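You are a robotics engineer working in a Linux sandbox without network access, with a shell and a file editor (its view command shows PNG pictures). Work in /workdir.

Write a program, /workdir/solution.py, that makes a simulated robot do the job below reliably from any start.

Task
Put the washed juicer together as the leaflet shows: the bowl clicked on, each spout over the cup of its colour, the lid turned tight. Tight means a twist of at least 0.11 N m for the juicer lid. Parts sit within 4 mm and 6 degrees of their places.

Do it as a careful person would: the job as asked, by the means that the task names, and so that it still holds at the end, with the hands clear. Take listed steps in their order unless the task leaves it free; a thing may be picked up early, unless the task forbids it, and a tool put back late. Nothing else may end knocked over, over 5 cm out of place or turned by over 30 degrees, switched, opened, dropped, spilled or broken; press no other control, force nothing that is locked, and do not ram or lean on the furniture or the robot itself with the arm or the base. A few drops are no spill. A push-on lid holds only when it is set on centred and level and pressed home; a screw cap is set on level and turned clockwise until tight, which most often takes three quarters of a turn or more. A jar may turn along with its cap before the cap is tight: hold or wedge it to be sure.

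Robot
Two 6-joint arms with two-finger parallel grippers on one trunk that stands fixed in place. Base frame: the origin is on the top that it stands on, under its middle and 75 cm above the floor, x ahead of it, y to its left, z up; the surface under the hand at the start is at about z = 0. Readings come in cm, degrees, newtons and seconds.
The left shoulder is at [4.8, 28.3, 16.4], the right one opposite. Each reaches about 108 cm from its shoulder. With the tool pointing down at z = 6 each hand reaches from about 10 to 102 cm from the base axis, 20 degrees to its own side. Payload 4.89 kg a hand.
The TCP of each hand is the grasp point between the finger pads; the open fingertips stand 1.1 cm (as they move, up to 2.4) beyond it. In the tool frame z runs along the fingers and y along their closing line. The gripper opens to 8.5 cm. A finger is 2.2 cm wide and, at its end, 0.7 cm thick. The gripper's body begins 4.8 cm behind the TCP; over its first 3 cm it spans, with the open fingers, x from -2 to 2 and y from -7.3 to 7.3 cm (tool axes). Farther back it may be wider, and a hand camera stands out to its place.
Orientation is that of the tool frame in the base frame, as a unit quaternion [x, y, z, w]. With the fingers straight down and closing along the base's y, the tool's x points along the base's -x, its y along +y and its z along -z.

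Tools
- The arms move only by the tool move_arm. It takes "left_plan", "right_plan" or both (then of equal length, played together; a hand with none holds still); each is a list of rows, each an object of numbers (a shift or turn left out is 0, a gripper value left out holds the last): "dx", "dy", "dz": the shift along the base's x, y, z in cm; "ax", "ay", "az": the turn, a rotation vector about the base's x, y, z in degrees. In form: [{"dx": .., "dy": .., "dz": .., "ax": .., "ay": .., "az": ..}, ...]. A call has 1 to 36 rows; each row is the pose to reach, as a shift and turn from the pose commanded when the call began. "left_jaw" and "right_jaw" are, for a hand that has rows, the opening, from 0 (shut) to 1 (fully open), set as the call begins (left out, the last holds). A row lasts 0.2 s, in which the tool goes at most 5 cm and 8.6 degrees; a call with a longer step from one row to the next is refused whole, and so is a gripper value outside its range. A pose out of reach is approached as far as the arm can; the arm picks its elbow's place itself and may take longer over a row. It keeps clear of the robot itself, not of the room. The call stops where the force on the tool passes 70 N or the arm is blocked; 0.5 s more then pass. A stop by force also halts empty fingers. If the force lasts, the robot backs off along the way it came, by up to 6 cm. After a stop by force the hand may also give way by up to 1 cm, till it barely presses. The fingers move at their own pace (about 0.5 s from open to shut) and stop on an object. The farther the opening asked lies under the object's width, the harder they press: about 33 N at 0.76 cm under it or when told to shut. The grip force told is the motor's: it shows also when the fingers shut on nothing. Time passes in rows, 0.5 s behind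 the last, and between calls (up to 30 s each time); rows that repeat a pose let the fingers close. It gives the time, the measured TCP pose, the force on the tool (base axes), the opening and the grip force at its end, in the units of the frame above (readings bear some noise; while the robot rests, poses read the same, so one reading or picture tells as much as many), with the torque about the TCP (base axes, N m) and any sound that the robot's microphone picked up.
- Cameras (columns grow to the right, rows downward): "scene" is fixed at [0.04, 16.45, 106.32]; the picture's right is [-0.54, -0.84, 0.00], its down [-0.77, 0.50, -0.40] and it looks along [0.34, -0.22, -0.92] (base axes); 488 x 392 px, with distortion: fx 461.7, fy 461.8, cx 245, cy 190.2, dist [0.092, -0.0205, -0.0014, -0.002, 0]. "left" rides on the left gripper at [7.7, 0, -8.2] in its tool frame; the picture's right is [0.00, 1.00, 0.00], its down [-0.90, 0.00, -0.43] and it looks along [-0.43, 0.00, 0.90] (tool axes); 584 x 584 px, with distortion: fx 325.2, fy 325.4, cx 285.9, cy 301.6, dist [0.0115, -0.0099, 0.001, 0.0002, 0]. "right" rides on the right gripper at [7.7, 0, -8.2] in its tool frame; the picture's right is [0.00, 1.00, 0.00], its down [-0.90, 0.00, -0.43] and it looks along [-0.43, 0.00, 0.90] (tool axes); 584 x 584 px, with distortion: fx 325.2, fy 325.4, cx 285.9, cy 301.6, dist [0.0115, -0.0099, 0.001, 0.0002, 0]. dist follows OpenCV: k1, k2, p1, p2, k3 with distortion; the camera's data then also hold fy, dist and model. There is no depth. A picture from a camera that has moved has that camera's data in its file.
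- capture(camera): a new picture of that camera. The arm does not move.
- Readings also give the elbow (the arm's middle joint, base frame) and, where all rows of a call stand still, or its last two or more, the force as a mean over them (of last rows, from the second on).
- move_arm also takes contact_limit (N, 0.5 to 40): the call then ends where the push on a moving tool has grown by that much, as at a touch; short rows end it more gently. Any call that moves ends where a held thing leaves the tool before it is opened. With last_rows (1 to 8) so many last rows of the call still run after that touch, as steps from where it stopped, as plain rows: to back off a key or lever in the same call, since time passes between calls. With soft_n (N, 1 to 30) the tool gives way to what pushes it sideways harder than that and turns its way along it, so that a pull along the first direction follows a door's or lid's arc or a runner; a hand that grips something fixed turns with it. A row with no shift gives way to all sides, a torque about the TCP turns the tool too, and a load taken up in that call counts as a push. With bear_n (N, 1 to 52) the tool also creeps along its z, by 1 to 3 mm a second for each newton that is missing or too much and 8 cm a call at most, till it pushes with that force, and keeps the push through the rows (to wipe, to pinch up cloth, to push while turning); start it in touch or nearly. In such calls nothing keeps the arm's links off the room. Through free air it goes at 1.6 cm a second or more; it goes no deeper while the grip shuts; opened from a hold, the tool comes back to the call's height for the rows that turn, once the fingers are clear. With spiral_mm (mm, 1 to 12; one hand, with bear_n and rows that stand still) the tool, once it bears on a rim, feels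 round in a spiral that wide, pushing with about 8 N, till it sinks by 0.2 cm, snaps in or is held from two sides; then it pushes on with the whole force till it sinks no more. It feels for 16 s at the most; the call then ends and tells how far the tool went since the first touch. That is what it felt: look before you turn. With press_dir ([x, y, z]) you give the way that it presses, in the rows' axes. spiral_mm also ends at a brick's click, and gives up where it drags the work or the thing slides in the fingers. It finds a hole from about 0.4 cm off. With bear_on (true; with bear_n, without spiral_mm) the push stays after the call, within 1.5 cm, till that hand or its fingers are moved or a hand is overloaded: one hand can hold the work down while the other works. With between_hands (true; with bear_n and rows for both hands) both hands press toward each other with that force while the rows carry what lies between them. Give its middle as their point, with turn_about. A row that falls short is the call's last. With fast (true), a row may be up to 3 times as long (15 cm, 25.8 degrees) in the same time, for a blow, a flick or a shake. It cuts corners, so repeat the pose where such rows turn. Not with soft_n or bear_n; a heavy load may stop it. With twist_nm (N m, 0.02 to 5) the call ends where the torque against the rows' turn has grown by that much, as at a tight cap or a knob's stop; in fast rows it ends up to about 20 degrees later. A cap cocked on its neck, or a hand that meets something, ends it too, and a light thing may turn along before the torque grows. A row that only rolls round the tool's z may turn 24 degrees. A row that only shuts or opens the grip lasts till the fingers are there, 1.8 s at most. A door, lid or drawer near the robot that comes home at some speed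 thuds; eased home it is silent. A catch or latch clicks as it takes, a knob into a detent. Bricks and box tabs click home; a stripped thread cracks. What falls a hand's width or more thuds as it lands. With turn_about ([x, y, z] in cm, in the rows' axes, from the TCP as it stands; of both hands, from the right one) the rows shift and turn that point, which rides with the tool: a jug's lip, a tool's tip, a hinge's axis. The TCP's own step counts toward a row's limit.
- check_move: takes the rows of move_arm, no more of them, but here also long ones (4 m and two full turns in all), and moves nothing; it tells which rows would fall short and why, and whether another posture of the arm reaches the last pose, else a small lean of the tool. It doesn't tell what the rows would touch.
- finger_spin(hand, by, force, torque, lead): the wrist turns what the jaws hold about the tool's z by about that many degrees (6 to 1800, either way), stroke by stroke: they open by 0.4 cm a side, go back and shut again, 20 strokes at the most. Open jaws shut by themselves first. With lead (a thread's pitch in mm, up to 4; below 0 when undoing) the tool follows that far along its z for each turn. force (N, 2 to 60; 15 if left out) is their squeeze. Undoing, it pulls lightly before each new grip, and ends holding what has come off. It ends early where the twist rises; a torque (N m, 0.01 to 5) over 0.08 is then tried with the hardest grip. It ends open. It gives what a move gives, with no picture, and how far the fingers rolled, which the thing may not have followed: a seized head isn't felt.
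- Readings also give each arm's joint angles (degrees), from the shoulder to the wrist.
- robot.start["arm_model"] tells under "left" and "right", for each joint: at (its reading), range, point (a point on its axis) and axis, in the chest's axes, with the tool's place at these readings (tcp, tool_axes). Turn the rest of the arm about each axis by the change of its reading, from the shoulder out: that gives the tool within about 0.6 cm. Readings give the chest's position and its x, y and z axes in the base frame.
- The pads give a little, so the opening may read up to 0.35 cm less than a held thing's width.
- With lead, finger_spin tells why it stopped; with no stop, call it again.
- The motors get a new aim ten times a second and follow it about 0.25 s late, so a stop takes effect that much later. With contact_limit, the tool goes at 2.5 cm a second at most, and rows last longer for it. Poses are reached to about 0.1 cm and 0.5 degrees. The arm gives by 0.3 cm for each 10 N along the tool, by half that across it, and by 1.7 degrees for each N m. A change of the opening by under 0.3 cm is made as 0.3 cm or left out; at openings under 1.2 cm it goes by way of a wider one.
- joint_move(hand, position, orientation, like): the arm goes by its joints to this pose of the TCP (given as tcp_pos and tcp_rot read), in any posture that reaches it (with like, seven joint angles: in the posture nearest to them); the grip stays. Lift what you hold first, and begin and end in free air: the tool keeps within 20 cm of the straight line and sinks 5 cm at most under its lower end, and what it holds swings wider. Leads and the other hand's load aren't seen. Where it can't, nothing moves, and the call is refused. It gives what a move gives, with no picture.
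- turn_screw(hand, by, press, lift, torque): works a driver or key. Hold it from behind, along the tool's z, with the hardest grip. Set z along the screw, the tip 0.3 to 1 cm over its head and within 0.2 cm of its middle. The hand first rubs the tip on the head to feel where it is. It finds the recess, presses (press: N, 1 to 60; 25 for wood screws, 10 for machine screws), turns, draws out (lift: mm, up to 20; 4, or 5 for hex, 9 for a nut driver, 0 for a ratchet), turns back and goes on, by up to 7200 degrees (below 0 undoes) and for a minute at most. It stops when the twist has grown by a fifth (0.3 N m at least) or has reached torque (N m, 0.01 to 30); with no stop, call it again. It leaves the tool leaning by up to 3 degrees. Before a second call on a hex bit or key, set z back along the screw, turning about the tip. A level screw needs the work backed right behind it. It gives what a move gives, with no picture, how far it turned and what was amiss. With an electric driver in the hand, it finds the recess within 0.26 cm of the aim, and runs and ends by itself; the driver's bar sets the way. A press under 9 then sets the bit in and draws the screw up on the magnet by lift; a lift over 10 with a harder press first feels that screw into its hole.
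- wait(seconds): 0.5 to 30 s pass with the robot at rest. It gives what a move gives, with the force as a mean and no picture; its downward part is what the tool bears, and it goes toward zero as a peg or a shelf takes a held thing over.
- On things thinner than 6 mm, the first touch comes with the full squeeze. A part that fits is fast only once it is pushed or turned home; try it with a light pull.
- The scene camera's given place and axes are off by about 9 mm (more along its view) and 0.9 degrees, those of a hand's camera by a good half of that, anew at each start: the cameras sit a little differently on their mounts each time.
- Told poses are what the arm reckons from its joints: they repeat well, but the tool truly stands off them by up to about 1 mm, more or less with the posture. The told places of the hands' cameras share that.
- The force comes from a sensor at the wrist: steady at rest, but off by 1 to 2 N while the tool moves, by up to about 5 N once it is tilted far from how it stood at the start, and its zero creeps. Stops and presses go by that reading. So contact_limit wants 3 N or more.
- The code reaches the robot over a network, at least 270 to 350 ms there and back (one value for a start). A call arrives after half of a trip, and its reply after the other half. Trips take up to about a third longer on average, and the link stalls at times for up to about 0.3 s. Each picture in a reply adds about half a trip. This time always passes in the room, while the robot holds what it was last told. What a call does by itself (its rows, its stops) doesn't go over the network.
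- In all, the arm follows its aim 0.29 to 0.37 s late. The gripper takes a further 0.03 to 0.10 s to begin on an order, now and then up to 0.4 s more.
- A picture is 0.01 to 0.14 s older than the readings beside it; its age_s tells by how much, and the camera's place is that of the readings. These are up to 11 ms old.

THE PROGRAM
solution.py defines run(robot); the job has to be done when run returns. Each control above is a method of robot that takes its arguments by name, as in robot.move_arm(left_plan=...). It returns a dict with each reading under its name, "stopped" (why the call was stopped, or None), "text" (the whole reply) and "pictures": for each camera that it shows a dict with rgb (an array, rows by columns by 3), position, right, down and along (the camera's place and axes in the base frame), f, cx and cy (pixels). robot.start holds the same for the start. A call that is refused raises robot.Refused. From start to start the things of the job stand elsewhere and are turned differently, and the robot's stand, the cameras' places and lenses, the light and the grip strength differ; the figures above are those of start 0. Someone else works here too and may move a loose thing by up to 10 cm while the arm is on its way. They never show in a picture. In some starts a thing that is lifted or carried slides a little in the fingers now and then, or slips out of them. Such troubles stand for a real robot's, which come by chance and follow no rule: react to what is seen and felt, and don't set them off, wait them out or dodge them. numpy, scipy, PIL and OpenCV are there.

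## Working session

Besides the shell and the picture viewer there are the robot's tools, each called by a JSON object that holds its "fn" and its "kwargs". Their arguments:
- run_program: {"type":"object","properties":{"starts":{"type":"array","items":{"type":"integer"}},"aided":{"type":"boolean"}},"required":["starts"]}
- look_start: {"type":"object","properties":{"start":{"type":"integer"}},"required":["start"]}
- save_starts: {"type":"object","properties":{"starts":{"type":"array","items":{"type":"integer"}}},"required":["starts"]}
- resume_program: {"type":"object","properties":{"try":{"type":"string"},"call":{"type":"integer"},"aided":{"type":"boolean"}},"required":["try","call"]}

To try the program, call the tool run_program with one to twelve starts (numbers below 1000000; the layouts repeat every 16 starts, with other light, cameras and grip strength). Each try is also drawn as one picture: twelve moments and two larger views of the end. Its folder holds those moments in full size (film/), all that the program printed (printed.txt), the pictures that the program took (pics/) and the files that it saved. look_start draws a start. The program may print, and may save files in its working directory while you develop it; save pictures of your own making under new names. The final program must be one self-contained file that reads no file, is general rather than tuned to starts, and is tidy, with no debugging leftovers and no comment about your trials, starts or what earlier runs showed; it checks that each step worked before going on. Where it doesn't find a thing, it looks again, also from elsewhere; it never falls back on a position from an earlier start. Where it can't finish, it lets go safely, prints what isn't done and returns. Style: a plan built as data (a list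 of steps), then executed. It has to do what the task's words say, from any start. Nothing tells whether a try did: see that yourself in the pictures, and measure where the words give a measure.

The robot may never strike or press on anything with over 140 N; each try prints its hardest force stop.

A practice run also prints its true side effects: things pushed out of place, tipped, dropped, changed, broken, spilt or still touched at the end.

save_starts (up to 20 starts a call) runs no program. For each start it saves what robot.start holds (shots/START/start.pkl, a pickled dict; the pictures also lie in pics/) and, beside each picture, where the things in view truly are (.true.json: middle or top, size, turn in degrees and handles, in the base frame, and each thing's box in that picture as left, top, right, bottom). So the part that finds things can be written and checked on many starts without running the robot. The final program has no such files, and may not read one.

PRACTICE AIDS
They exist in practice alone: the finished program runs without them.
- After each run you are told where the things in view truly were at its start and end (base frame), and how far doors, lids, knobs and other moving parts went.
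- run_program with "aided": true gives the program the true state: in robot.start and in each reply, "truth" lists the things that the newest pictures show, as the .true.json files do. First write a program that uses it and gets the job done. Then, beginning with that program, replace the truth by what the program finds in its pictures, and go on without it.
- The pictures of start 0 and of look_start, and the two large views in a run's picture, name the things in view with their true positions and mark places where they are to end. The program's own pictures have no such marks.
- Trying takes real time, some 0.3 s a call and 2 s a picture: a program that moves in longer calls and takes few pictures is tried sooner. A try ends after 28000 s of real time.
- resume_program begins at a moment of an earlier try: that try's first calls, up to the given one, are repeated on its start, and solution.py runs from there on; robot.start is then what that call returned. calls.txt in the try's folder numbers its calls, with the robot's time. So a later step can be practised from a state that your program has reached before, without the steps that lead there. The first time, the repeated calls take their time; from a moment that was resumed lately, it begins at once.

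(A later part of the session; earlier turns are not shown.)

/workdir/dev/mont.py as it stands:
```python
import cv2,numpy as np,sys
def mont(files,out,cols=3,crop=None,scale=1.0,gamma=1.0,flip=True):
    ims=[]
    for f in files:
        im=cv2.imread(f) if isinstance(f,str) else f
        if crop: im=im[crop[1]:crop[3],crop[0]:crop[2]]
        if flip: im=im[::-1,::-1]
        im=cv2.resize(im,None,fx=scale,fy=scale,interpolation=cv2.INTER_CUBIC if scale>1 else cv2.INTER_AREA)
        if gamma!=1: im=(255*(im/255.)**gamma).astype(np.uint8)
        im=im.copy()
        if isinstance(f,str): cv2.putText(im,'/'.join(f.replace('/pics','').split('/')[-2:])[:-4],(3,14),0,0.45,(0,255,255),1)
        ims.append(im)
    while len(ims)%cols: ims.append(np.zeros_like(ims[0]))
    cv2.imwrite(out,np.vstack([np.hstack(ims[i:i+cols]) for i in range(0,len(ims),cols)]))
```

```bash
cd /workdir; cat src/c_job.py
```

```text
# ---------------------------------------------------------------- the parts


@dataclass(eq=False)
class Part:
    """A part of the juicer: its place in the frame of the base, and how it is gripped."""

    name: str
    shape: Shape
    z: float             # height of its foot at its place
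    mouth: float         # height of the top of what it is lowered into or over
    width: float         # opening of the fingers when shut on it
    depth: float         # how far below its top the fingertips reach
    opening: float       # opening of the fingers on the way to it
    wall: float = 0.0    # radius of the wall that is pinched; 0 if it is taken by both sides
    x: float = 0.0       # its place along the base
    on: object = None    # the part that centres it, unless the base does
    proud: float = 0.0   # how much higher it rests until it is pressed or turned home
    lean: int = 20       # how far the hand may lean on it
    plain: float = 0.44  # the score from which it counts as seen
    orange: bool = False
    keyed: bool = False

    def grip(self, yaw, lean, side):
        """The hand's pose on the part, in the part's frame."""
        tips = self.shape.height - self.depth + 0.66 * np.sin(np.radians(lean))
        return pose(yaw=yaw) @ pose(0, side * self.wall, tips, 0, lean) @ pose(z=fingertip(self.width))

    def bodies(self, T):
        return [(self.shape, T)] + [(SPOUT_ROOM, T @ pose(x)) for x in (-7.3, 7.3) if self.keyed]


PULP_CUP = Part('pulp cup', CUP, z=0.7, mouth=4.5, width=5.77, depth=2.2, opening=7.6, x=-RING_X, lean=30)
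JUICE_CUP = Part('juice cup', CUP, z=0.7, mouth=4.5, width=5.77, depth=2.2, opening=7.6, x=RING_X, lean=30, orange=True)
JUICE_SIEVE = Part('sieve', SIEVE, z=5.8, mouth=6.7, width=5.89, depth=1.0, opening=7.6, x=RING_X, on=JUICE_CUP,
                   plain=0.58)
JUICING_BOWL = Part('bowl', BOWL, z=8.0, mouth=11.0, width=0.47, depth=2.6, opening=2.6, wall=5.37, proud=0.1,
                    keyed=True)
BASKET = Part('strainer basket', STRAINER, z=9.4, mouth=15.5, width=0.45, depth=0.9, opening=2.2, wall=4.72,
              on=JUICING_BOWL)
JUICER_AUGER = Part('auger', AUGER, z=9.4, mouth=16.7, width=1.8, depth=1.8, opening=3.8, lean=30, orange=True)
JUICER_LID = Part('lid', LID, z=14.7, mouth=16.8, width=4.5, depth=1.35, opening=6.6, on=JUICING_BOWL, proud=0.35)
JUICER_HOPPER = Part('hopper', HOPPER, z=20.9, mouth=22.2, width=0.3, depth=0.85, opening=1.5, wall=4.39, on=JUICER_LID)
JUICER_PUSHER = Part('pusher', PUSHER, z=17.45, mouth=24.2, width=2.5, depth=2.0, opening=4.3, on=JUICER_LID, lean=30)
PARTS = [PULP_CUP, JUICE_CUP, JUICE_SIEVE, JUICING_BOWL, BASKET, JUICER_AUGER, JUICER_LID, JUICER_HOPPER, JUICER_PUSHER]


def sightings(views, part, others):
    """(score, pose) of each place where these views show the part standing on the table."""
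    guesses = []
    for view in views:
        for T in sweep(view, part.shape, pose(*view.camera()[:2, 3] + (9, 0), 0.4), (27, 27)):
            if all(apart(T, other) > 1 for other in guesses):
                guesses.append(T)
    rim = np.vstack([circle(0.95 * r, z)[0] for r, z in part.shape.section if r and z == part.shape.height])
    for T in guesses:
        T, found = fit(views, part.shape, settle(views, part.shape, [T], (0.6, 0.6, 0.4)), (X, Y, Z), others)
        scores, shares = np.array([likeness(view, part.shape, T, others) for view in views]).T
        score = (found + scores @ shares / max(shares.sum(), 1.5)) / 2
        orange = np.median(views[shares.argmax()].warmth(moved(T, rim))) > 0.2
        if score > part.plain and orange == part.orange and -0.4 < T[2, 3] < 1:
            yield score, T


def in_hand(views, part, held):
    """The part's pose in the hand as the views show it; held is what it was before."""
    views = [view.within(view.hand) for view in views]
    pivot = pose(z=part.depth / 2 - fingertip(part.width))
    rivals = [T @ inverse(pivot) @ held
              for T in turned(pivot, leans=range(-15, 16, 3), rolls=(-6, -3, 0, 3, 6) if part.wall else (0,))]
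    free = (X, Y, Z, TILT_X, TILT_Y) if part.wall else (X, Z, TILT_Y)
    held, score = reconsider(views, part.shape, fit(views, part.shape, held, free)[0], rivals, (0.6, 0, 1.2), free)
    if score < 0.35:
        raise Trouble(f'the {part.name} is not in the hand')
    return spouts_aligned(views, held, range(-10, 11, 2)) if part.keyed and shows_spout(held) else held


def overlap(body, other):
    return apart(body[1], other[1]) < 0.8 * (body[0].radius + other[0].radius)


# ---------------------------------------------------------------- the job

NEAR_SPOTS = (33, 12), (31, 25), (37, 34), (32, 41)
FAR_SPOTS = (28, 4), (42, 8), (44, 24), (40, 45)


class Job:
    """What is known of the table, and the steps that change it."""

    def __init__(self, robot):
        readings = dict(robot.start)
        self.arms = {side: Arm(robot, side, readings) for side in ('left', 'right')}
        self.base = {}      # arm: the pose of the juicer's base as that arm reckons it
        self.loose = {}     # part: its pose on the table
        self.scores = {}    # part: how plainly it was seen there
        self.fitted = {}    # part: its pose in the frame of the base
        self.load = None    # (arm, hand pose where it was taken, opening) while a part is held
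        self.snags = []     # hand poses that the arm was kept from reaching
        self.mishap = None  # (arm, hand pose) at the latest trouble

    # ---- what stands where

    def juicer(self, arm, but=None):
        """The (shape, pose) bodies of the juicer as far as it is built."""
        base = self.base[arm]
        bodies = [(BASE, base)] + [(PLATE, base @ pose(x)) for x in (-RING_X, RING_X)]
        return bodies + [body for part, T in self.fitted.items() if part is not but for body in part.bodies(base @ T)]

    def bodies(self, arm, but=None):
        return self.juicer(arm) + [body for part, T in self.loose.items() if part is not but for body in part.bodies(T)]

    def place(self, arm, part):
        """Where the part comes to rest when it is set down."""
        x, y = self.fitted[part.on][:2, 3] if part.on else (part.x, 0)
        return self.base[arm] @ pose(x, y, part.z + part.proud)

    def top(self):
        poses = {**self.loose, **self.fitted}
        return max([BASE.height] + [T[2, 3] + part.shape.height for part, T in poses.items()])

    # ---- getting about

    def make_room(self, arm):
        for other in self.arms.values():
            if other is not arm and apart(other.pose, other.park) > 2:
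                self.travel(other, other.park)

    def travel(self, arm, goal, jaw=None, hang=3.0):
        """Takes the hand up, across and down to the goal. hang is how far its load reaches below the TCP."""
        if goal is not arm.park:
            self.make_room(arm)
        height = self.top() + 2.5 + hang
        up, over = (shifted(T, z=max(height - T[2, 3], 0)) for T in (arm.pose, goal))
        stopped = arm.go(up, over, goal, jaw=jaw)
        if stopped:
            raise Trouble(f'the {arm.side} hand was stopped on its way')

    def look_from(self, arm, goal, hang=3.0):
        self.travel(arm, goal, hang=hang)
        return arm.look()

    # ---- finding things

    def learn_base(self, side):
        """Finds the juicer's base, and with it how this hand's camera truly sits."""
        arm = self.arms[side]
        for x, y in ((35, 4 + 5 * arm.sign), (45, 4), (32, 22), (32, -14)):
            guess = find_base(self.look_from(arm, pose(x, y, 33)))
            if guess is not None:
                ring = ((0, 32, 3, -12), (-75, 26, 3, 0), (0, 18, 4, 0), (75, 26, 3, 0), (0, 32, 3, 12))
                views = [self.look_from(arm, pose(*guess[:2, 3], z, yaw * arm.sign) @ pose(ahead, aside * arm.sign))
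                         for yaw, z, ahead, aside in ring]
                base = calibrate(views, guess)
                if base is not None:
                    note('base', side, coordinates(base), arm.mount)
                    self.base[arm] = base
                    return
        raise Trouble('the base was not found')

    def survey(self, side, spots=NEAR_SPOTS):
        """Looks over one side of the table from these spots (ahead, aside) and notes the parts that stand there."""
        arm = self.arms[side]
        views = [self.look_from(arm, pose(x, y * arm.sign, 33)) for x, y in spots]
        taken = self.juicer(arm)
        hits = [(self.scores[part], T, part) for part, T in self.loose.items()]
        hits += [(*hit, part) for part in PARTS if part not in self.fitted for hit in sightings(views, part, taken)]
        note('hits', [(part.name, round(float(score), 2), T[:3, 3].round(1).tolist()) for score, T, part in hits])
        known, self.loose = self.loose, {}
        for score, T, part in sorted(hits, key=lambda hit: -hit[0]):
            if part not in self.loose and not any(overlap((part.shape, T), body) for body in taken):
                if part.keyed and T is not known.get(part):
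                    T = spouts_aligned(views, T, range(0, 360, 2))
                self.loose[part], self.scores[part] = T, score
                taken.append((part.shape, T))

    def search(self, part):
        """Looks for a part, first where the latest trouble came up, then all over the table."""
        rounds = [(side, spots) for spots in (NEAR_SPOTS, FAR_SPOTS) for side in self.arms]
        if self.mishap:
            arm, hand = self.mishap
            x, y = np.clip(hand[0, 3] + 3, 31, 46), min(hand[1, 3] * arm.sign, 33)
            rounds.insert(0, (arm.side, ((x, y - 7), (x + 5, y), (x, y + 7))))
        for side, spots in rounds:
            self.survey(side, spots)
            if part in self.loose:
                return
        raise Trouble(f'the {part.name} was not found')

    def confirm(self, arm, part):
        """Looks at a loose part from close by. Returns how far it stands from where it was thought to be."""
        view, others, before = arm.look(), self.bodies(arm, but=part), self.loose.pop(part)
        T = fit([view], part.shape, settle([view], part.shape, [before], (3, 3, 0.2), others), (X, Y, Z), others)[0]
        score = likeness(view, part.shape, T, others)[0]
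        note('confirm', part.name, score, coordinates(T), T[:2, 3] - before[:2, 3])
        if score < 0.4:
            raise Trouble(f'the {part.name} is not where it was')
        self.loose[part] = T
        return T[:3, 3] - before[:3, 3]

    def follow_juicer(self):
        """Looks whether the juicer has been moved, and if so notes its new place."""
        arm = self.nearest_arm()
        base = self.base[arm]
        view = self.look_from(arm, pose(base[0, 3] + 3, base[1, 3], self.top() + 16))
        moved_to = relocate(view, Assembly(self.juicer(arm), base), base)
        self.base = {each: moved_to @ inverse(base) @ old for each, old in self.base.items()}

    # ---- choosing a grip

    def awkwardness(self, arm, part, at, grip):
        """What speaks against this grip on the part at this pose; infinite where it is ruled out."""
        hand = at @ grip
        points = moved(hand, hand_points(part.opening))
        around = [(shape, T) for shape, T in self.bodies(arm, but=part) if apart(T, at) > 2]
        room = min(shape.room(moved(inverse(T), points)) for shape, T in around)
        over_spout = part.keyed and abs(grip[1, 3]) < 0.55 * part.wall
        if min(room, arm.shoulder_room(hand, around + part.bodies(at))) < 0.2 or abs(yaw_of(hand)) > 120 or over_spout:
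            return np.inf
        return (3 * max(1.5 - room, 0)
                + 4 * max(1 - arm.shoulder_room(hand, part.bodies(shifted(at, z=16))), 0)
                + 0.4 * max(25 - np.linalg.norm(arm.wrist(hand)), 0)
                + 2 * (part.keyed and not shows_spout(inverse(grip)))
                + 5 * sum(apart(hand, snag) < 3 and np.trace(hand[:3, :3].T @ snag[:3, :3]) > 2.7 for snag in self.snags)
                + 0.15 * apart(hand, self.base[arm]) + abs(yaw_of(hand)) / 60 + tilt_of(grip) / 10)

    def in_reach(self, arm, part, hand):
        """Whether the arm can come down to this pose with some room to spare."""
        self.make_room(arm)
        inward = arm.column - hand[:2, 3]
        high = shifted(hand, z=self.top() + 4 + part.shape.height - hand[2, 3])
        return arm.reaches([high, shifted(hand, z=4), hand, shifted(hand, *0.7 * inward / np.linalg.norm(inward))],
                           part.opening)

    def choose_grip(self, part):
        """The best arm and grip for the part, and by how much it is to be turned about its axis at its place."""
        options, reached = [], {}
        yaws = np.arange(0, 360, 15)
        for arm in self.arms.values():
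            ends = self.loose[part], self.place(arm, part)
            if arm.sign * ends[0][1, 3] < -8:
                continue
            for lean, side in product(range(0, part.lean + 1, 10), (-1, 1) if part.wall else (0,)):
                costs = [[self.awkwardness(arm, part, at, part.grip(yaw, lean, side)) for yaw in yaws] for at in ends]
                options += [(costs[0][i] + costs[1][j], arm, lean, side, yaws[i], yaws[j])
                            for i, j in product(range(len(yaws)), repeat=2) if i == j or not part.keyed]
        for cost, arm, lean, side, *pair in sorted(options, key=lambda option: option[0]):
            if cost == np.inf or len(reached) > 80:
                break
            for end, (at, yaw) in enumerate(zip((self.loose[part], self.place(arm, part)), pair)):
                key = arm, lean, side, end, yaw
                if key not in reached:
                    reached[key] = self.in_reach(arm, part, at @ part.grip(yaw, lean, side))
                if not reached[key]:
                    break
            else:
                note('grip', part.name, arm.side, cost, lean, side, [int(p) for p in pair], len(reached))
                return arm, part.grip(pair[0], lean, side), pair[1] - pair[0]
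        raise Trouble(f'the {part.name} is out of reach')

    # ---- carrying

    def take(self, arm, part, grip):
        """Picks the part up."""
        above = part.depth + 2
        self.travel(arm, shifted(self.loose[part] @ grip, z=above), jaw=part.opening)
        self.confirm(arm, part)
        hand = self.loose[part] @ grip
        arm.go(shifted(hand, z=above))
        if arm.go(shifted(hand, z=above - 1.5), hand, step=0.4, contact_limit=5):
            self.snags.append(hand)
            raise Trouble(f'the fingers met something on the way down to the {part.name}')
        if np.linalg.norm(self.confirm(arm, part)) > 0.35:
            raise Trouble(f'the {part.name} has shifted')
        self.load = arm, hand, part.opening
        arm.set_jaw(0)
        del self.loose[part]
        note('shut', arm.width)
        if abs(arm.width - part.width) > 0.4:
            raise Trouble(f'the fingers missed the {part.name}')
        if arm.go(shifted(hand, z=3), step=0.5, contact_limit=15):
            raise Trouble(f'the {part.name} did not come up')

    def set_down(self, arm, part, held, turn):
        """Lowers the held part onto its place and lets go of it there."""
        def hand(held, foot):
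            place = self.place(arm, part)
            return pose(*place[:2, 3], foot, yaw_of(place) + turn) @ inverse(held)

        rest, hover, hang = part.z + part.proud, part.mouth + 1.2, hand(held, 0)[2, 3]
        for _ in range(3):
            # One look beside the juicer and one over it, so that only the part is the same in both.
            high = hand(held, self.top() + 2.5)
            beside = self.look_from(arm, shifted(high, *6 * heading(yaw_of(high))), hang)
            seen = in_hand([beside], part, held)
            base = self.base[arm]
            score, share = likeness(beside, Assembly(self.juicer(arm), base), base, [(part.shape, beside.hand @ seen)])
            note('juicer', score, share)
            if score < 0.3 < share:
                raise Trouble('the juicer is not where it was')
            held = in_hand([beside, self.look_from(arm, hand(seen, hover), hang)], part, held)
            arm.go(hand(held, hover))
            stopped = (arm.go(hand(held, hover), hand(held, rest + 0.7), step=0.25, contact_limit=4)
                       or arm.go(hand(held, rest - 0.5), step=0.12, contact_limit=4))
            gap = (arm.pose @ held)[2, 3] - rest
            note('lowered', part.name, bool(stopped), gap, arm.pose[:2, 3] - hand(held, rest)[:2, 3], arm.width)
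            if stopped and gap < 0.3:
                arm.set_jaw(part.opening)
                self.load = None
                return
        raise Trouble(f'the {part.name} does not go onto its place')

    def let_go(self):
        """Puts a held part back where it was taken, and frees the fingers."""
        if self.load:
            (arm, hand, opening), self.load = self.load, None
            if arm.width > 0.05:
                if apart(arm.pose, hand) > 1:
                    self.travel(arm, shifted(hand, z=3), hang=10)
                arm.go(hand, step=0.2, contact_limit=4)
            arm.set_jaw(opening)

    def inspect(self, arm, part, z):
        """Looks at the part from above. Returns its pose, and whether it sits level at its place with its foot at z."""
        place, others, yaw = self.place(arm, part), self.juicer(arm, but=part), yaw_of(arm.pose)
        height = max(self.top(), z + part.shape.height) + 5.5
        arm.go(shifted(arm.pose, z=height - arm.pose[2, 3]), pose(*place[:2, 3] + 4 * heading(yaw), height, yaw))
        view = arm.look()
        expected = fit([view], part.shape, shifted(place, z=z - place[2, 3]), others=others)[0]
        rivals = turned(expected, leans=(-8, 0, 8), rolls=(-8, 0, 8))
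        T, score = reconsider([view], part.shape, expected, rivals, (1.2, 1.2, 1.2), (X, Y, Z, TILT_X, TILT_Y), others)
        if score < 0.35:
            raise Trouble(f'the {part.name} is not seen at its place')
        if part.keyed:
            T = spouts_aligned([view], T, range(-20, 21, 2))
        own = inverse(self.base[arm]) @ T
        note('check', part.name, score, coordinates(own))
        turn = abs(yaw_of(own)) if part.keyed else 0
        return T, np.linalg.norm(own[:3, 3] - (part.x, 0, z)) < 0.35 and max(tilt_of(own), turn) < 4

    def check(self, arm, part, z, fast=True):
        """Notes the part as fitted if it sits well with its foot at z and is fast; else as loose, to be set on anew."""
        self.fitted.pop(part, None)
        T, seated = self.inspect(arm, part, z)
        if not (seated and fast):
            self.loose[part], self.scores[part] = T, part.plain
            raise Trouble(f'the {part.name} is not home')
        self.fitted[part] = inverse(self.base[arm]) @ T

    # ---- the steps

    def put(self, part):
        """Fetches the part and sets it on its place."""
        if part not in self.loose:
            self.search(part)
        arm, grip, turn = self.choose_grip(part)
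        self.take(arm, part, grip)
        self.set_down(arm, part, inverse(grip), turn)
        self.check(arm, part, part.z + part.proud)

    def nearest_arm(self):
        return min(self.arms.values(), key=lambda arm: apart(arm.pose, self.base[arm]))

    def click(self, part):
        """Presses the bowl home by its floor, a fingertip on either side of the drive shaft."""
        if part not in self.fitted:
            self.put(part)
        arm = self.nearest_arm()
        T = self.base[arm] @ self.fitted[part]
        floor = pose(*T[:2, 3], T[2, 3] + 1.4 + fingertip(2.2), yaw_of(arm.pose))
        self.travel(arm, shifted(floor, z=7), jaw=2.2)
        clicked = (not arm.go(shifted(floor, z=1), step=0.5, contact_limit=5)
                   and any('heard' in arm.play([arm.pose] * 8, bear_n=force) for force in (22, 32, 42)))
        self.check(arm, part, part.z, fast=clicked)

    def tighten(self, part):
        """Turns the lid clockwise, stroke by stroke, until it is tight."""
        arm = self.nearest_arm()
        for _ in range(4):
            hand = pose(*(self.base[arm] @ self.fitted[part])[:3, 3]) @ part.grip(115, 0, 0)
            self.travel(arm, shifted(hand, z=2.5), jaw=part.opening)
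            if arm.go(hand, step=0.4, contact_limit=5):
                raise Trouble('the fingers met something on the way down to the lid')
            idle = arm.reading('torque')[2]
            arm.set_jaw(0)
            tight = abs(arm.width - part.width) < 0.4 and self.stroke(arm, idle)
            arm.set_jaw(part.opening)
            if tight and self.inspect(arm, part, part.z)[1]:
                self.fitted[part][2, 3] = part.z
                return
        raise Trouble('the lid did not get tight')

    @staticmethod
    def stroke(arm, idle):
        """Turns the gripped lid as far as the wrist goes. Returns whether it became tight."""
        def turn(step, count, **options):
            return arm.play([nudged(arm.pose, [0, 0, 0, 0, 0, -step * (i + 1)]) for i in range(count)], **options)

        snug, firm = False, 0
        while yaw_of(arm.pose) > -110:
            if not snug:
                snug = bool(turn(6, min(10, int(yaw_of(arm.pose) + 117) // 6), bear_n=6, twist_nm=0.06)['stopped'])
                continue
            turn(1, 4, bear_n=12)
            twist = arm.reading('torque')[2] - idle
            note('twist', twist)
            firm = firm + 1 if twist > 0.15 else 0
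            if twist > 0.3 or firm == 6:
                return True
        return False

    def recover(self):
        """After trouble: empties the hands and has a new look at the juicer."""
        arm = max(self.arms.values(), key=lambda arm: apart(arm.pose, arm.park))
        self.mishap = arm, arm.pose
        self.let_go()
        if len(self.base) == len(self.arms):
            self.follow_juicer()

    def clear_hands(self):
        for arm in self.arms.values():
            self.travel(arm, arm.park)


PLAN = [
    ('find the base with the left hand', Job.learn_base, 'left'),
    ('look over the left side', Job.survey, 'left'),
    ('find the base with the right hand', Job.learn_base, 'right'),
    ('look over the right side', Job.survey, 'right'),
    ('stand the pulp cup in the grey ring', Job.put, PULP_CUP),
    ('stand the juice cup in the orange ring', Job.put, JUICE_CUP),
    ('hang the sieve in the juice cup', Job.put, JUICE_SIEVE),
    ('set the bowl on the base, each spout over its cup', Job.put, JUICING_BOWL),
    ('click the bowl on', Job.click, JUICING_BOWL),
    ('set the strainer basket in the bowl', Job.put, BASKET),
    ('set the auger on the shaft', Job.put, JUICER_AUGER),
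    ('set the lid on the bowl', Job.put, JUICER_LID),
    ('turn the lid tight', Job.tighten, JUICER_LID),
    ('set the hopper on the lid', Job.put, JUICER_HOPPER),
    ('set the pusher in the chute', Job.put, JUICER_PUSHER),
    ('take the hands clear', Job.clear_hands),
]
ATTEMPTS = 5


def attempt(robot, action, *arguments):
    """Runs an action. Returns whether it went well."""
    try:
        action(*arguments)
    except (Trouble, robot.Refused) as trouble:
        print(f'Trouble: {trouble}.')
        return False
    return True


def run(robot):
    job = Job(robot)
    for index, (_, action, *arguments) in enumerate(PLAN):
        for _ in range(ATTEMPTS):
            if attempt(robot, action, job, *arguments):
                break
            attempt(robot, job.recover)
        else:
            attempt(robot, job.clear_hands)
            print('Not done: ' + '; '.join(step[0] for step in PLAN[index:-1]) + '.')
            return
    print('The juicer is put together.')
```

```bash
cd /workdir; cat src/a_vision.py
```

```text
import copy
from dataclasses import dataclass
from itertools import product

import cv2
import numpy as np
from scipy.optimize import least_squares
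from scipy.spatial.transform import Rotation

# ---------------------------------------------------------------- poses (4 x 4 matrices; cm, degrees)

X, Y, Z, TILT_X, TILT_Y, YAW = range(6)


def pose(x=0.0, y=0.0, z=0.0, yaw=0.0, lean=0.0, roll=0.0):
    T = np.eye(4)
    T[:3, :3] = Rotation.from_euler('ZYX', [yaw, lean, roll], degrees=True).as_matrix()
    T[:3, 3] = x, y, z
    return T


def coordinates(T):
    """The six numbers that pose() makes T from."""
    return np.r_[T[:3, 3], Rotation.from_matrix(T[:3, :3]).as_euler('ZYX', degrees=True)]


def nudged(T, change):
    """T shifted by change[:3] and turned about its own origin by the rotation vector change[3:]."""
    T = T.copy()
    T[:3, :3] = cv2.Rodrigues(np.radians(np.array(change[3:], float)))[0] @ T[:3, :3]
    T[:3, 3] += change[:3]
    return T


def shifted(T, x=0.0, y=0.0, z=0.0):
    return pose(x, y, z) @ T


def moved(T, points):
    return points @ T[:3, :3].T + T[:3, 3]


def inverse(T):
    return np.linalg.inv(T)


def heading(angle):
    return np.array([np.cos(np.radians(angle)), np.sin(np.radians(angle))])


def wrapped(angle):
    return (angle + 180) % 360 - 180


def yaw_of(T):
    return np.degrees(np.arctan2(T[1, 0], T[0, 0]))


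def tilt_of(T):
    return np.degrees(np.arccos(np.clip(T[2, 2], -1, 1)))


def apart(A, B):
    return np.linalg.norm(A[:2, 3] - B[:2, 3])


# ---------------------------------------------------------------- shapes


def circle(r, z, x=0.0):
    """Points and tangents of a level circle."""
    a = np.linspace(0, 2 * np.pi, int(20 + 8 * r), endpoint=False)
    return np.c_[x + r * np.cos(a), r * np.sin(a), 0 * a + z], np.c_[-np.sin(a), np.cos(a), 0 * a]


def line(start, end):
    """Points and tangents of a straight edge."""
    run = np.subtract(end, start)
    length = np.linalg.norm(run)
    steps = np.linspace(0.1, 0.9, int(5 + 1.5 * length))[:, None]
    return start + steps * run, np.tile(run / length, (len(steps), 1))


class Shape:
    """A round body that stands on its origin.

    section: its outline as (radius, height) corners; rims: the corners that show as circles;
    backs: those that show only on the side away from the camera; flanks: the stretches of the
    outline that show as silhouettes; pipes: (start, end, radius) of tubes on it; extra: any other edges.
    """

    def __init__(self, section, rims, backs=(), flanks=(), pipes=(), extra=(), clear=False):
        self.section, self.flanks, self.pipes, self.clear = np.array(section, float), flanks, pipes, clear
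        self.radius, self.height = self.section.max(0)
        self.curves = [circle(*rim) for rim in rims] + list(extra)
        self.backs = [circle(*rim) for rim in backs]
        self.solid = np.zeros((260, 140), np.uint8)
        cv2.fillPoly(self.solid, [np.int32(self.section * 20)], 1)
        self.solid[:, 1:] = cv2.erode(self.solid, np.ones((3, 3)), borderValue=0)[:, 1:]

    def edges(self, eye):
        """Points and tangents of all edges, with the silhouettes as seen from eye."""
        curves = list(self.curves)
        for points, tangents in self.backs:
            away = (points * (eye - points))[:, :2].sum(1) < 0
            curves.append((points[away], tangents[away]))
        for (r0, z0), (r1, z1) in self.flanks:
            grazing = (r0 + (r1 - r0) / (z1 - z0) * (eye[2] - z0)) / (np.hypot(*eye[:2]) + 1e-9)
            for side in (-1, 1) if abs(grazing) < 0.9 else ():
                out = heading(np.degrees(np.arctan2(eye[1], eye[0]) + side * np.arccos(grazing)))
                curves.append(line([*(r0 * out), z0], [*(r1 * out), z1]))
        for start, end, radius in self.pipes:
            out = np.cross(np.subtract(end, start), eye - start)
            out *= radius / np.linalg.norm(out)
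            curves += [line(start + side * out, end + side * out) for side in (-1, 1)]
        return [np.vstack(column) for column in zip(*curves)]

    def hides(self, points, eye):
        """Which of the points this body hides from eye."""
        ray = eye - points
        ray /= np.linalg.norm(ray, axis=1)[:, None]
        nearest = ((np.array([0, 0, self.height / 2]) - points) * ray).sum(1)
        half = np.hypot(self.radius, self.height / 2)
        along = np.maximum(nearest[:, None] + np.arange(-half, half, 0.12), 0.2)
        x, y, z = (np.float32(points[:, [i]] + along * ray[:, [i]]) * 20 for i in range(3))
        return cv2.remap(self.solid, np.hypot(x, y), z, cv2.INTER_NEAREST).any(1)

    def room(self, points):
        """How far the points stay from this body and from the space under it."""
        beyond = np.c_[np.hypot(points[:, 0], points[:, 1]), points[:, 2]][:, None] - self.section
        return np.linalg.norm(beyond.clip(0), axis=2).min()


class Assembly:
    """Several (shape, pose) members that are seen as one body, with its origin at the given pose."""

    clear = False

    def __init__(self, members, origin):
        self.members = [(shape, inverse(origin) @ T) for shape, T in members if shape.curves]
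        self.height = max(T[2, 3] + shape.height for shape, T in members)

    def edges(self, eye):
        curves = []
        for shape, T in self.members:
            points, tangents = shape.edges(moved(inverse(T), eye))
            curves.append((moved(T, points), tangents @ T[:3, :3].T))
        return [np.vstack(column) for column in zip(*curves)]

    def hides(self, points, eye):
        return np.any([shape.hides(moved(inverse(T), points), moved(inverse(T), eye)) for shape, T in self.members], 0)


RING_X = 9.79
BASE = Shape([(0, 0), (6.2, 0), (6.2, 5.5), (5.75, 7.95), (3.1, 7.95), (3.0, 8.7), (0.5, 8.7), (0.5, 11), (0, 11)],
             rims=[(3.08, 7.98)], backs=[(3.04, 8.55)],
             extra=[circle(r, 1.09, x) for r in (2.85, 3.12) for x in (-RING_X, RING_X)]
             + [line((x0, y, 0.54), (x1, y, 0.54)) for x0, x1 in ((-11.5, -5), (5, 9.5)) for y in (-3.99, 3.99)]
             + [line((-13.48, -2, 0.54), (-13.48, 2, 0.54))])
MOTOR = Shape(BASE.section, rims=[(3.08, 7.98), (5.65, 7.9), (6.2, 0.6)], backs=[(3.04, 8.55)],
              flanks=[((6.2, 0.6), (6.2, 5.5))])
PLATE = Shape([(0, 0), (3.8, 0), (3.8, 0.5), (0, 0.5)], rims=[])
CUP = Shape([(0, 0), (2.54, 0), (2.89, 6), (2.67, 6), (2.38, 0.38), (0, 0.38)],
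            rims=[(2.54, 0), (2.89, 6), (2.67, 6), (2.38, 0.38)], flanks=[((2.54, 0), (2.89, 6))])
SIEVE = Shape([(0, 0), (2.1, 0), (2.4, 0.85), (2.95, 0.85), (2.95, 2), (2.62, 2), (1.88, 0.3), (0, 0.3)],
              rims=[(2.94, 0.85), (2.95, 1.99), (2.62, 1.98), (1.88, 0.31)])
BOWL = Shape([(0, 0), (5.45, 0), (5.55, 7.5), (5.17, 7.5), (5.1, 1.4), (0, 1.4)],
             rims=[(5.55, 7.45), (5.17, 7.5), (3.83, 1.42), (4.01, 1.91), (0.69, 1.4)], backs=[(4.27, 1.87)],
             flanks=[((5.45, 0), (5.55, 7.5))], clear=True)
SPOUTS = Shape([(0, 0), (5.55, 0), (5.55, 7.5), (0, 7.5)], rims=[],
               pipes=[((5.7, 0, 2.25), (7.2, 0, 2.05), 0.62), ((7.2, 0, 2.05), (8.3, 0, 1.4), 0.62)],
               extra=[line((-6.1, y, 2.9), (-8.55, y, 2.3)) for y in (-1.23, 1.23)]
               + [line((-8.65, -1.2, 2.2), (-8.65, 1.2, 2.2))])
SPOUT_ROOM = Shape([(0, 0), (1.7, 0), (1.7, 3.2), (0, 3.2)], rims=[])
STRAINER = Shape([(3.26, 0), (3.65, 0), (4.7, 6.1), (4.93, 6.1), (4.93, 7.3), (4.5, 7.3), (4.4, 6.1)],
                 rims=[(3.26, 0), (3.65, 0), (4.93, 6.1), (4.92, 7.29), (4.5, 7.3)], flanks=[((3.65, 0), (4.7, 6.1))])
AUGER = Shape([(0, 0), (3.04, 0), (3.04, 0.45), (1.72, 5.17), (0.82, 5.35), (0.82, 7.4), (0, 7.4)],
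              rims=[(3.04, 0), (1.72, 5.17), (0.87, 5.33), (0.81, 7.37)], backs=[(3.05, 0.45)],
              flanks=[((0.82, 5.35), (0.82, 7.4))])
LID = Shape([(0, 0), (6.1, 0), (6.1, 0.76), (5.42, 2.77), (2.26, 2.8), (2.26, 5.6), (2.65, 5.8), (2.65, 6.1),
             (2.26, 6.1), (2.26, 7.5), (0, 7.5)],
            rims=[(6.1, 0), (6.1, 0.76), (5.42, 2.77), (2.66, 5.8), (2.64, 6.09), (2.26, 7.45), (1.98, 7.46)],
            flanks=[((2.26, 2.9), (2.26, 5.6))])
HOPPER = Shape([(2.3, 0), (2.65, 0), (2.65, 1.1), (4.55, 2.35), (4.56, 3.3), (4.22, 3.3), (4.2, 2.4), (2.28, 1.27)],
               rims=[(2.3, 0.2), (4.52, 2.36), (4.56, 3.27), (4.23, 3.27), (4.2, 2.37), (2.28, 1.27)])
PUSHER = Shape([(0, 0), (1.69, 0), (1.69, 4.75), (2.22, 4.75), (2.22, 5.15), (1.25, 5.15), (1.25, 8), (0, 8)],
               rims=[(1.69, 0.03), (2.22, 4.75), (2.21, 5.15), (1.22, 5.15), (1.26, 7.82)],
               flanks=[((1.69, 0), (1.69, 4.75)), ((1.25, 5.15), (1.25, 7.8))])


def fingertip(width):
    """How far the fingertips stand beyond the TCP at this opening."""
    return 2.4 - 5.715 * (1 - np.sqrt(1 - (width / 11.43 - 0.105) ** 2))


def gripper_blocks(width):
    """The gripper as convex blocks in the hand's frame, each given by its corners."""
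    tip, y = fingertip(width), width / 2
    pad = [(1.15, y - 0.05, tip), (1.15, y + 0.8, tip), (1.15, y - 0.05, tip - 3.9), (1.15, y + 1.3, tip - 3.9)]
    links = [(1.4, y + 0.4, tip - 3.7), (1.4, y + 2.0, tip - 3.5), (2.0, y + 0.3, tip - 4.3), (1.4, y + 2.5, tip - 4.2),
             (1.4, 4.6 + 0.6 * y, -6), (2.0, 0.4 * y, -7)]
    return [np.array([(front * x, side * y, -z) for x, y, z in block for front in (-1, 1)])
            for block in (pad, links) for side in (-1, 1)]


def shows_spout(held):
    """Whether the hand's camera has a spout well in view when the bowl is held at this pose."""
    spouts = moved(held, np.array([(x, 0, 2.0) for x in (-7.3, 7.3)]))
    return abs(min(spouts, key=lambda spout: spout[0])[1]) < 7


def hand_points(width):
    """Points on the outside of the gripper, its camera and the wrist, in the hand's frame."""
    camera = [(x, y, z) for x, z in ((-10, 7.5), (-5.8, 6)) for y in (-2.5, 0, 2.5)]
    return np.vstack(gripper_blocks(width) + [camera] + [circle(4.5, z)[0][::5] for z in (8, 13, 18, 23)])


# ---------------------------------------------------------------- pictures

FINE = (0.15, 0.08, 0.06)


def told_camera(picture):
    T = pose(*picture['position'])
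    T[:3, :3] = Rotation.from_matrix(np.array([picture['right'], picture['down'], picture['along']]).T).as_matrix()
    return T


class View:
    """One picture of a hand camera.

    seat is the camera's told pose on the hand, and mount the correction to it, shared by all that camera's views.
    """

    def __init__(self, picture, width, seat, mount):
        self.told, self.mount = told_camera(picture), mount
        self.hand = self.told @ inverse(seat)
        self.focal = np.array([picture['f'], picture.get('fy', picture['f'])])
        self.centre = np.array([picture['cx'], picture['cy']])
        lens = np.array([[self.focal[0], 0, self.centre[0]], [0, self.focal[1], self.centre[1]], [0, 0, 1]])
        size = picture['rgb'].shape[1::-1]
        maps = cv2.initUndistortRectifyMap(lens, np.array(picture.get('dist', [0.0] * 5)), None, lens, size, cv2.CV_32F)
        rgb = cv2.remap(np.float32(picture['rgb']) / 255, *maps, cv2.INTER_CUBIC, borderMode=cv2.BORDER_REPLICATE)
        self.rgb = cv2.GaussianBlur(rgb.clip(0, 1), (0, 0), 0.7)
        self.tone = np.sqrt(self.rgb + 0.02)

        # How clearly an edge runs through each pixel, and which way, as a vector at twice its angle.
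        gx, gy = (cv2.Sobel(self.tone, -1, *order) / 8 for order in ((1, 0), (0, 1)))
        xx, yy, xy = (cv2.GaussianBlur((a * b).sum(2), (0, 0), 1.0) for a, b in ((gx, gx), (gy, gy), (gx, gy)))
        self.faint = 0.004 + 1.5 * np.sqrt(np.percentile(xx + yy, 30))
        self.grain = np.dstack([yy - xx, -2 * xy]) / (xx + yy + self.faint ** 2)[..., None]

        self.open = np.zeros(size[::-1], np.uint8)
        self.open[4:-4, 4:-4] = 1
        for block in gripper_blocks(width):
            cv2.fillConvexPoly(self.open, cv2.convexHull(np.int32(self.pixels(moved(self.hand, block)))), 0)
        self.open = cv2.erode(self.open, np.ones((5, 5)))
        self.grain *= self.open[..., None]

    def within(self, frame):
        """The same view, with places given in this frame."""
        view = copy.copy(self)
        view.told = inverse(frame) @ self.told
        return view

    def camera(self, change=0.0):
        return self.told @ nudged(np.eye(4), self.mount + change)

    def pixels(self, points, change=0.0):
        seen = moved(inverse(self.camera(change)), points)
        return seen[..., :2] / np.maximum(seen[..., 2:], 0.5) * self.focal + self.centre

    @staticmethod
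    def read(image, pixels, how=cv2.INTER_LINEAR):
        return cv2.remap(image, np.float32(pixels).reshape(len(pixels), -1, 2), None, how)

    def in_sight(self, points, bodies=()):
        """Which of the points lie in the picture, hidden neither by the gripper nor by a (shape, pose) of bodies."""
        seen = self.read(self.open, self.pixels(points), cv2.INTER_NEAREST)[:, 0] > 0
        for shape, T in bodies:
            if seen.any():
                back = inverse(T)
                seen[seen] = ~shape.hides(moved(back, points[seen]), moved(back, self.camera()[:3, 3]))
        return seen

    def outline(self, shape, T):
        """Points and tangents of those edges of the shape at T that it does not hide itself."""
        eye = moved(inverse(T), self.camera()[:3, 3])
        points, tangents = shape.edges(eye)
        keep = shape.clear | ~shape.hides(points, eye)
        return moved(T, points[keep]), tangents[keep] @ T[:3, :3].T

    def agreement(self, points, tangents, shifts):
        """For each shift of these edges, how well the picture's edges run along them (0 to 1)."""
        back = inverse(self.camera())
        seen = np.float32(moved(back, points))[None] + np.float32(shifts @ back[:3, :3].T)[:, None]
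        way = np.float32(tangents @ back[:3, :3].T)
        depth = np.maximum(seen[..., 2], 0.5)
        u, v = seen[..., 0] / depth, seen[..., 1] / depth
        du, dv = way[:, 0] - u * way[:, 2], way[:, 1] - v * way[:, 2]
        (fx, fy), (cx, cy) = np.float32(self.focal), np.float32(self.centre)
        u, v = u * fx + cx, v * fy + cy
        grain = cv2.remap(self.grain, u, v, cv2.INTER_LINEAR)
        match = (grain[..., 0] * (du * du - dv * dv) + grain[..., 1] * 2 * du * dv) / (du * du + dv * dv + 1e-9)
        shown = cv2.remap(self.open, u, v, cv2.INTER_NEAREST).sum(1)
        return match.sum(1) / np.maximum(shown, 0.6 * len(points))

    def edges_across(self, pixels, normals, reach):
        """Offsets and strengths of the edges that cross the normals through these pixels."""
        steps = np.arange(-reach - 1, reach + 1.1, 0.5)
        lines = pixels[:, None] + steps[:, None] * normals[:, None]
        sideways = normals[:, None, ::-1] * (1, -1)
        tone = sum(self.read(self.tone, lines + k * sideways, cv2.INTER_CUBIC) for k in (-1, 0, 1)) / 3
        slope = np.linalg.norm(tone[:, 2:] - tone[:, :-2], axis=2)
        before, here, after = slope[:, :-2], slope[:, 1:-1], slope[:, 2:]
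        peak = (here >= before) & (here > after)
        offsets = steps[2:-2] + peak * 0.25 * (before - after) / np.minimum(before - 2 * here + after, -1e-9)
        return offsets, peak * here ** 2 / (here ** 2 + (2.5 * self.faint) ** 2)

    def warmth(self, points):
        """How orange the picture is at these points: about 0 for grey, over 0.3 for orange and brown."""
        red, _, blue = self.read(self.rgb, self.pixels(points))[:, 0].T
        return (red - blue) / (red + blue + 0.04)


def fit(views, shape, T, free=(X, Y), others=(), spreads=FINE, calibrate=False):
    """Refines the free coordinates of the pose T until the shape's edges lie on those of the views.

    Edges count as far off as the spreads say (cm). With calibrate the camera's mount is refined too.
    Returns the pose and the share of the edges in sight that were found.
    """
    changes = np.eye(12)[list(free) + [6, 7, 8, 9, 10, 11] * calibrate]
    stiffness = np.diag(changes @ ([1, 1, 1, 0.05, 0.05, 0.05] + [1] * 6))
    found = 0.0
    for spread in spreads:
        rates, offsets, strengths, widths = [], [], [], []
        scale = max(view.focal[0] / np.linalg.norm(view.camera()[:3, 3] - T[:3, 3] - T[:3, 2] * shape.height / 2)
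                    for view in views)
        for view in views:
            points, tangents = view.outline(shape, T)
            seen = view.in_sight(points, others)
            if seen.sum() < 8:
                continue
            points, pixels = points[seen], view.pixels(points[seen])
            normals = (view.pixels(points + 0.01 * tangents[seen]) - pixels)[:, ::-1] * (1, -1)
            normals /= np.linalg.norm(normals, axis=1)[:, None] + 1e-12
            own = moved(inverse(T), points)
            varied = [view.pixels(moved(nudged(T, 0.01 * c[:6]), own), 0.01 * c[6:]) for c in changes]
            rates.append(((varied - pixels) * normals).sum(2).T / 0.01)
            offset, strength = view.edges_across(pixels, normals, np.ceil(2.5 * spread * scale + 1))
            offsets.append(offset)
            strengths.append(strength)
            distance = np.linalg.norm(points - view.camera()[:3, 3], axis=1)
            widths.append(np.maximum(spread * view.focal[0] / distance, 0.6))
        if not rates:
            return T, 0.0
        rates, offsets, strengths, widths = map(np.concatenate, (rates, offsets, strengths, widths))
        step = np.zeros(len(changes))
        for _ in range(10):
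            pull = strengths * np.exp(-0.5 * ((offsets - (rates @ step)[:, None]) / widths[:, None]) ** 2)
            total = pull.sum(1) + 1e-9
            weight = total / (total + 0.2)
            aim = (pull * offsets).sum(1) / total
            step = np.linalg.solve(rates.T * weight @ rates + stiffness, rates.T @ (weight * aim))
        change = step @ changes
        T, found = nudged(T, change[:6]), np.minimum(total, 1).mean()
        views[0].mount += change[6:]
    return T, found


def grid(*halves, step):
    """Shifts that fill a box of these half widths."""
    axes = [np.arange(-round(half / step), round(half / step) + 1) * step for half in halves]
    return np.stack(np.meshgrid(*axes, indexing='ij'), -1).reshape(-1, len(halves))


def sweep(view, shape, middle, half, count=4, tile=9.0, step=0.3):
    """The places within half (x, y) of the pose middle where the picture looks most like the shape."""
    shifts = grid(tile / 2, tile / 2, 0, step=step)
    hits = []
    for corner in grid(*half, 0, step=tile):
        T = shifted(middle, *corner)
        if view.in_sight(moved(T, grid(4, 4, 0, step=4) + (0, 0, shape.height / 2))).any():
            points, tangents = view.outline(shape, T)
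            score = view.agreement(points[::2], tangents[::2], shifts)
            hits.append((score.max(), shifted(T, *shifts[score.argmax()])))
    best = []
    for score, T in sorted(hits, key=lambda hit: -hit[0]):
        if len(best) < count and all(apart(T, other) > 2 for other in best):
            best.append(T)
    return best


def likeness(view, shape, T, others=()):
    """How well the picture shows the shape at T (0 to 1), and what share of its edges is in sight."""
    points, tangents = view.outline(shape, T)
    seen = view.in_sight(points, others) if len(points) else np.zeros(1, bool)
    if seen.sum() < 8:
        return 0.0, 0.0
    return float(view.agreement(points[seen], tangents[seen], np.zeros((1, 3)))[0]), seen.mean()


def settle(views, shape, poses, half, others=()):
    """The pose, within half (x, y, z) of one of these poses, where the pictures are most like the shape."""
    shifts = grid(*half, step=0.2)
    best, top = poses[0], 0.0
    for T in poses:
        score = np.zeros(len(shifts))
        for view in views:
            points, tangents = view.outline(shape, T)
            seen = view.in_sight(points, others)
            if seen.sum() >= 8:
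                score += view.agreement(points[seen], tangents[seen], shifts)
        if score.max() > top:
            best, top = shifted(T, *shifts[score.argmax()]), score.max()
    return best


def turned(T, yaws=(0,), leans=(0,), rolls=(0,)):
    return [T @ pose(0, 0, 0, *angles) for angles in product(yaws, leans, rolls)]


def reconsider(views, shape, expected, rivals, half, free, others=()):
    """The expected pose, unless the pictures clearly favour one near the rivals; and its likeness."""
    rival = fit(views, shape, settle(views, shape, rivals, half, others), free, others)[0]
    kept, new = (np.mean([likeness(view, shape, T, others)[0] for view in views]) for T in (expected, rival))
    note('reconsider', kept, new, coordinates(inverse(expected) @ rival))
    return (rival, new) if new > kept + 0.05 else (expected, kept)


def spouts_aligned(views, T, yaws):
    """The bowl's pose T, turned about its axis (by about one of the yaws) so that x points along the orange spout."""
    views = [view.within(T) for view in views]
    tube = np.array([(x, 0, 3.9 - 0.2 * x) for x in np.arange(6, 8.1, 0.5)])

    def support(turn):
        points = moved(turn, tube)
        edges = sum(np.prod(likeness(view, SPOUTS, turn)) for view in views)
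        return edges + sum((view.warmth(points).clip(0, 0.5) * view.in_sight(points)).mean() for view in views)

    return T @ fit(views, SPOUTS, max((pose(yaw=yaw) for yaw in yaws), key=support), (YAW,))[0]


def relocate(view, shape, T):
    """The pose T of a standing shape, or a new one if the picture plainly shows it elsewhere."""
    def score(T):
        return np.prod(np.minimum(likeness(view, shape, T), (1, 0.6))) / 0.6

    if score(T) > 0.55:
        return T
    guesses = [guess for start in turned(T, range(-24, 25, 4)) for guess in sweep(view, shape, start, (9, 9), count=1)]
    best = max((fit([view], shape, guess, (X, Y, YAW))[0] for guess in guesses), key=score, default=T)
    note('relocate', score(T), score(best), coordinates(inverse(T) @ best))
    return best if score(best) > max(0.6, score(T) + 0.15) else T


def find_base(view):
    """The pose of the juicer's base in the picture, or None. Its x axis points to the orange ring."""
    ring = circle(2.98, 1.0, RING_X)[0]
    best, top = None, 0.55
    for T in sweep(view, MOTOR, pose(*view.camera()[:2, 3]), (27, 27), count=3):
        T = fit([view], MOTOR, T, (X, Y, Z), spreads=(0.25, *FINE))[0]
        T = max(turned(T, range(0, 360, 3)), key=lambda T: view.warmth(moved(T, ring)).clip(0, 0.5).mean())
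        T = fit([view], BASE, settle([view], BASE, turned(T, range(-12, 13, 2)), (0.4, 0.4, 0.8)), (X, Y, Z, YAW))[0]
        score = likeness(view, BASE, T)[0]
        if score > top and abs(T[2, 3]) < 3:
            best, top = shifted(T, z=-T[2, 3]), score
    return best


def calibrate(views, guess):
    """Corrects the camera's mount from several views of the base. Returns the base's pose, or None."""
    points = BASE.edges(np.array([0, 0, 30.0]))[0][::5]
    seen = []
    for view in views:
        T = settle([view], BASE, turned(guess, (-1.5, 0, 1.5)), (2, 2, 2.4))
        seen.append(view.pixels(moved(fit([view], BASE, T, (X, Y, Z, YAW))[0], points)))

    def errors(x):
        world = moved(pose(x[6], x[7], 0, x[8]), points)
        return np.concatenate([(view.pixels(world, x[:6]) - pixels).ravel() for view, pixels in zip(views, seen)])

    x = least_squares(errors, [0] * 6 + [*guess[:2, 3], yaw_of(guess)], loss='soft_l1').x
    before = views[0].mount.copy()
    views[0].mount += x[:6]
    T = fit(views, BASE, pose(x[6], x[7], 0, x[8]), (X, Y, YAW), spreads=(0.1, 0.06, 0.05, 0.05), calibrate=True)[0]
    if min(likeness(view, BASE, T)[0] for view in views) < 0.55:
        views[0].mount[:] = before
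        return None
    return T
```

```bash
cd /workdir; cat dev/harness.py; cat dev/lg.py; cat dev/sum.sh; ls runs dev
```

```text
# ---- development only: records every call
import pickle as _pk, time as _tm
_job = run
class _Rec:
    def __init__(s, robot):
        s._r = robot; s.Refused = robot.Refused; s.start = robot.start; s.log = [('start', {}, robot.start)]
    def __getattr__(s, name):
        f = getattr(s._r, name)
        def call(**kw):
            r = f(**kw); s.log.append((name, kw, r))
            if name not in ('capture', 'check_move'):
                std = ('clock', 'chest', 'right joints', 'left joints', 'truth') + tuple(h + k for h in ('left_', 'right_') for k in ('tcp_', 'force', 'torque', 'gripper_width', 'grip_force', 'joint angles', 'elbow', 'mean force'))
                extra = [l[:150] for l in r['text'].split('\n') if l and not l.startswith(std)]
                h = 'left' if 'left_plan' in kw else 'right'
                o = {k: (round(v, 2) if isinstance(v, float) else v) for k, v in kw.items() if not k.endswith('plan')}
                s.out.write(f"{len(s.log)-1} t={r['clock']:.1f} {h[0]} p={r[h+'_tcp_pos']} yaw={np.degrees(np.arctan2(*(-Rotation.from_quat(r[h+'_tcp_rot']).as_matrix()[1::-1,0]))):.1f} F={r[h+'_force']} T={r[h+'_torque']} w={r[h+'_gripper_width']} {o} {' | '.join(extra)}\n")
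            else:
                s.out.write(f"{len(s.log)-1} {name} {r['text'][:200] if name == 'check_move' else ''}\n")
            return r
        return call
def run(robot):
    import builtins, traceback
    rec = _Rec(robot); rec.out = open('trace.txt', 'w')
    def say(*a, **k):
        builtins.print(*a, **k); rec.out.write('## ' + ' '.join(map(str, a)) + '\n')
    globals()['print'] = say
    globals()['note'] = lambda *a: rec.out.write('   # ' + ' '.join(str(np.round(x, 2)) if isinstance(x, (np.ndarray, float, np.floating)) else str(x) for x in a) + '\n')
    try:
        _job(rec)
    except Exception:
        say(traceback.format_exc())
    finally:
        rec.out.close(); _pk.dump(rec.log, open('log.pkl', 'wb'))
import sys,pickle,glob,time,re,importlib.util
sys.path[:0]=['/workdir/dev']
import numpy as np,cv2
from mont import mont
G={'note':lambda *a:None,'__name__':'sol'}
exec(''.join(open(f'/workdir/src/{f}.py').read() for f in('a_vision','b_arm','c_job')),G)
globals().update({k:v for k,v in G.items() if k!='__name__'})
np.set_printoptions(suppress=True,precision=2,linewidth=200)
NAMES=dict(zip(['pulp cup','juice cup','juice sieve','juicing bowl','strainer basket','auger','juicer lid','hopper','pusher'],PARTS))
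def hand_of(r,h):
    T=pose(*r[h+'_tcp_pos']); T[:3,:3]=Rotation.from_quat(r[h+'_tcp_rot']).as_matrix()*(-1,1,-1); return T
class Run:
    def __init__(s,d,mounts=True):
        s.d=d=d if d[0]=='/' else '/workdir/runs/'+d; s.log=pickle.load(open(d+'/log.pkl','rb')); s.trace=open(d+'/trace.txt').read().split('\n')
        s.M={h:np.zeros(6) for h in('left','right')}; s.base={}; s.notes={}; i=0
        for l in s.trace:
            if l[:1].isdigit(): i=int(l.split()[0])
            elif l.strip(): s.notes.setdefault(i,[]).append(l.strip('# '))
            m=re.match(r'\s+# base (\w+) \[(.*?)\] \[(.*?)\]',l)
            if m:
                s.base[m[1]]=pose(*map(float,m[2].split()))
                if mounts: s.M[m[1]][:]=list(map(float,m[3].split()))
        s.caps=[]; last=s.log[0][2]; s.last={}
        for i,(n,kw,r) in enumerate(s.log):
            if n=='capture': s.caps.append(i); s.last[i]=last
            elif 'left_tcp_pos' in r: last=r
    def view(s,i):
        n,kw,r=s.log[i]; h=kw['camera']; last=s.last[i]
        st=s.log[0][2]; v=View(r['pictures'][h],last[h+'_gripper_width'],inverse(hand_of(st,h))@told_camera(st['pictures'][h]),s.M[h]); v.side=h; v.i=i; v.w=last[h+'_gripper_width']
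        v.truth={t['name']:t for t in r.get('truth') or []}; return v
    def find(s,pat):
        """capture indices just before notes that match"""
        return [max(c for c in s.caps if c<=i) for i,L in s.notes.items() if any(re.search(pat,l) for l in L)]
def tpose(t): return pose(t['centre'][0],t['centre'][1],t['foot_top_z'][0],t['yaw'])
def draw(v,items,zoom=None,size=584,gamma=.7,others=(),mask=True):
    im=(255*v.rgb[:,:,::-1]**gamma).astype(np.uint8).copy()
    if mask: im[cv2.morphologyEx(v.open,cv2.MORPH_GRADIENT,np.ones((2,2)))>0]=(0,0,255)
    A=np.array([[size/584,0,0],[0,size/584,0]])
    if zoom is not None:
        px=v.pixels(v.outline(*items[0])[0]).clip(0,584); c=(px.max(0)+px.min(0))/2; sc=size/((px.max(0)-px.min(0)).max()*zoom+1); A=np.array([[sc,0,size/2-sc*c[0]],[0,sc,size/2-sc*c[1]]])
    im=cv2.warpAffine(im,A,(size,size),flags=cv2.INTER_CUBIC)
    for k,(s,T) in enumerate(items):
        P,_=v.outline(s,T); P=P[v.in_sight(P,others)]
        for q in v.pixels(P)@A[:,:2].T+A[:,2]: cv2.circle(im,(int(round(q[0])),int(round(q[1]))),1,[(0,255,0),(0,255,255),(255,0,255)][k%3],-1)
    return im
#!/bin/bash
# compact notes of a run
for d in "$@"; do echo == $d; grep '#' /workdir/runs/$d/trace.txt | grep -v -e 'bottom' -e '# hits' -e '# base' | sed 's/  */ /g; s/reconsider/rc/; s/confirm [a-z ]*/cf /; s/assembly/as/; s/\[ /[/g; s/ \]/]/g; s/\([^0-9]\)0\.\([0-9]\)/\1.\2/g' | awk '{printf "%s;", substr($0,4,90)} /check|Trouble/{print ""}'; echo; done
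dev:
__pycache__
geo0.py
harness.py
job_data.py
lg.py
lib0.py
lib1.py
logs.py
m1.py
m2.py
mock.py
mont.py
mount0.pkl
mounts9.pkl
sum.sh
t0.py
t1.py
t10.py
t11.py
t12.py
t13.py
t14.py
t15.py
t16.py
t17.py
t18.py
t19.py
t2.py
t20.py
t21.py
t22.py
t23.py
t24.py
t3.py
t4.py
t5.py
t6.py
t7.py
t8.py
t9.py

runs:
002_start1
003_start0
004_start0
005_start0
006_start0
007_start0
008_start0
009_start10
009_start22
009_start5
009_start8
010_start12
010_start15
010_start3
010_start5
010_start6
010_start8
011_start12
011_start15
011_start3
011_start5
011_start6
011_start8
012_start16
012_start17
012_start18
012_start20
012_start21
012_start23
012_start25
012_start26
012_start27
012_start29
012_start30
012_start38
```

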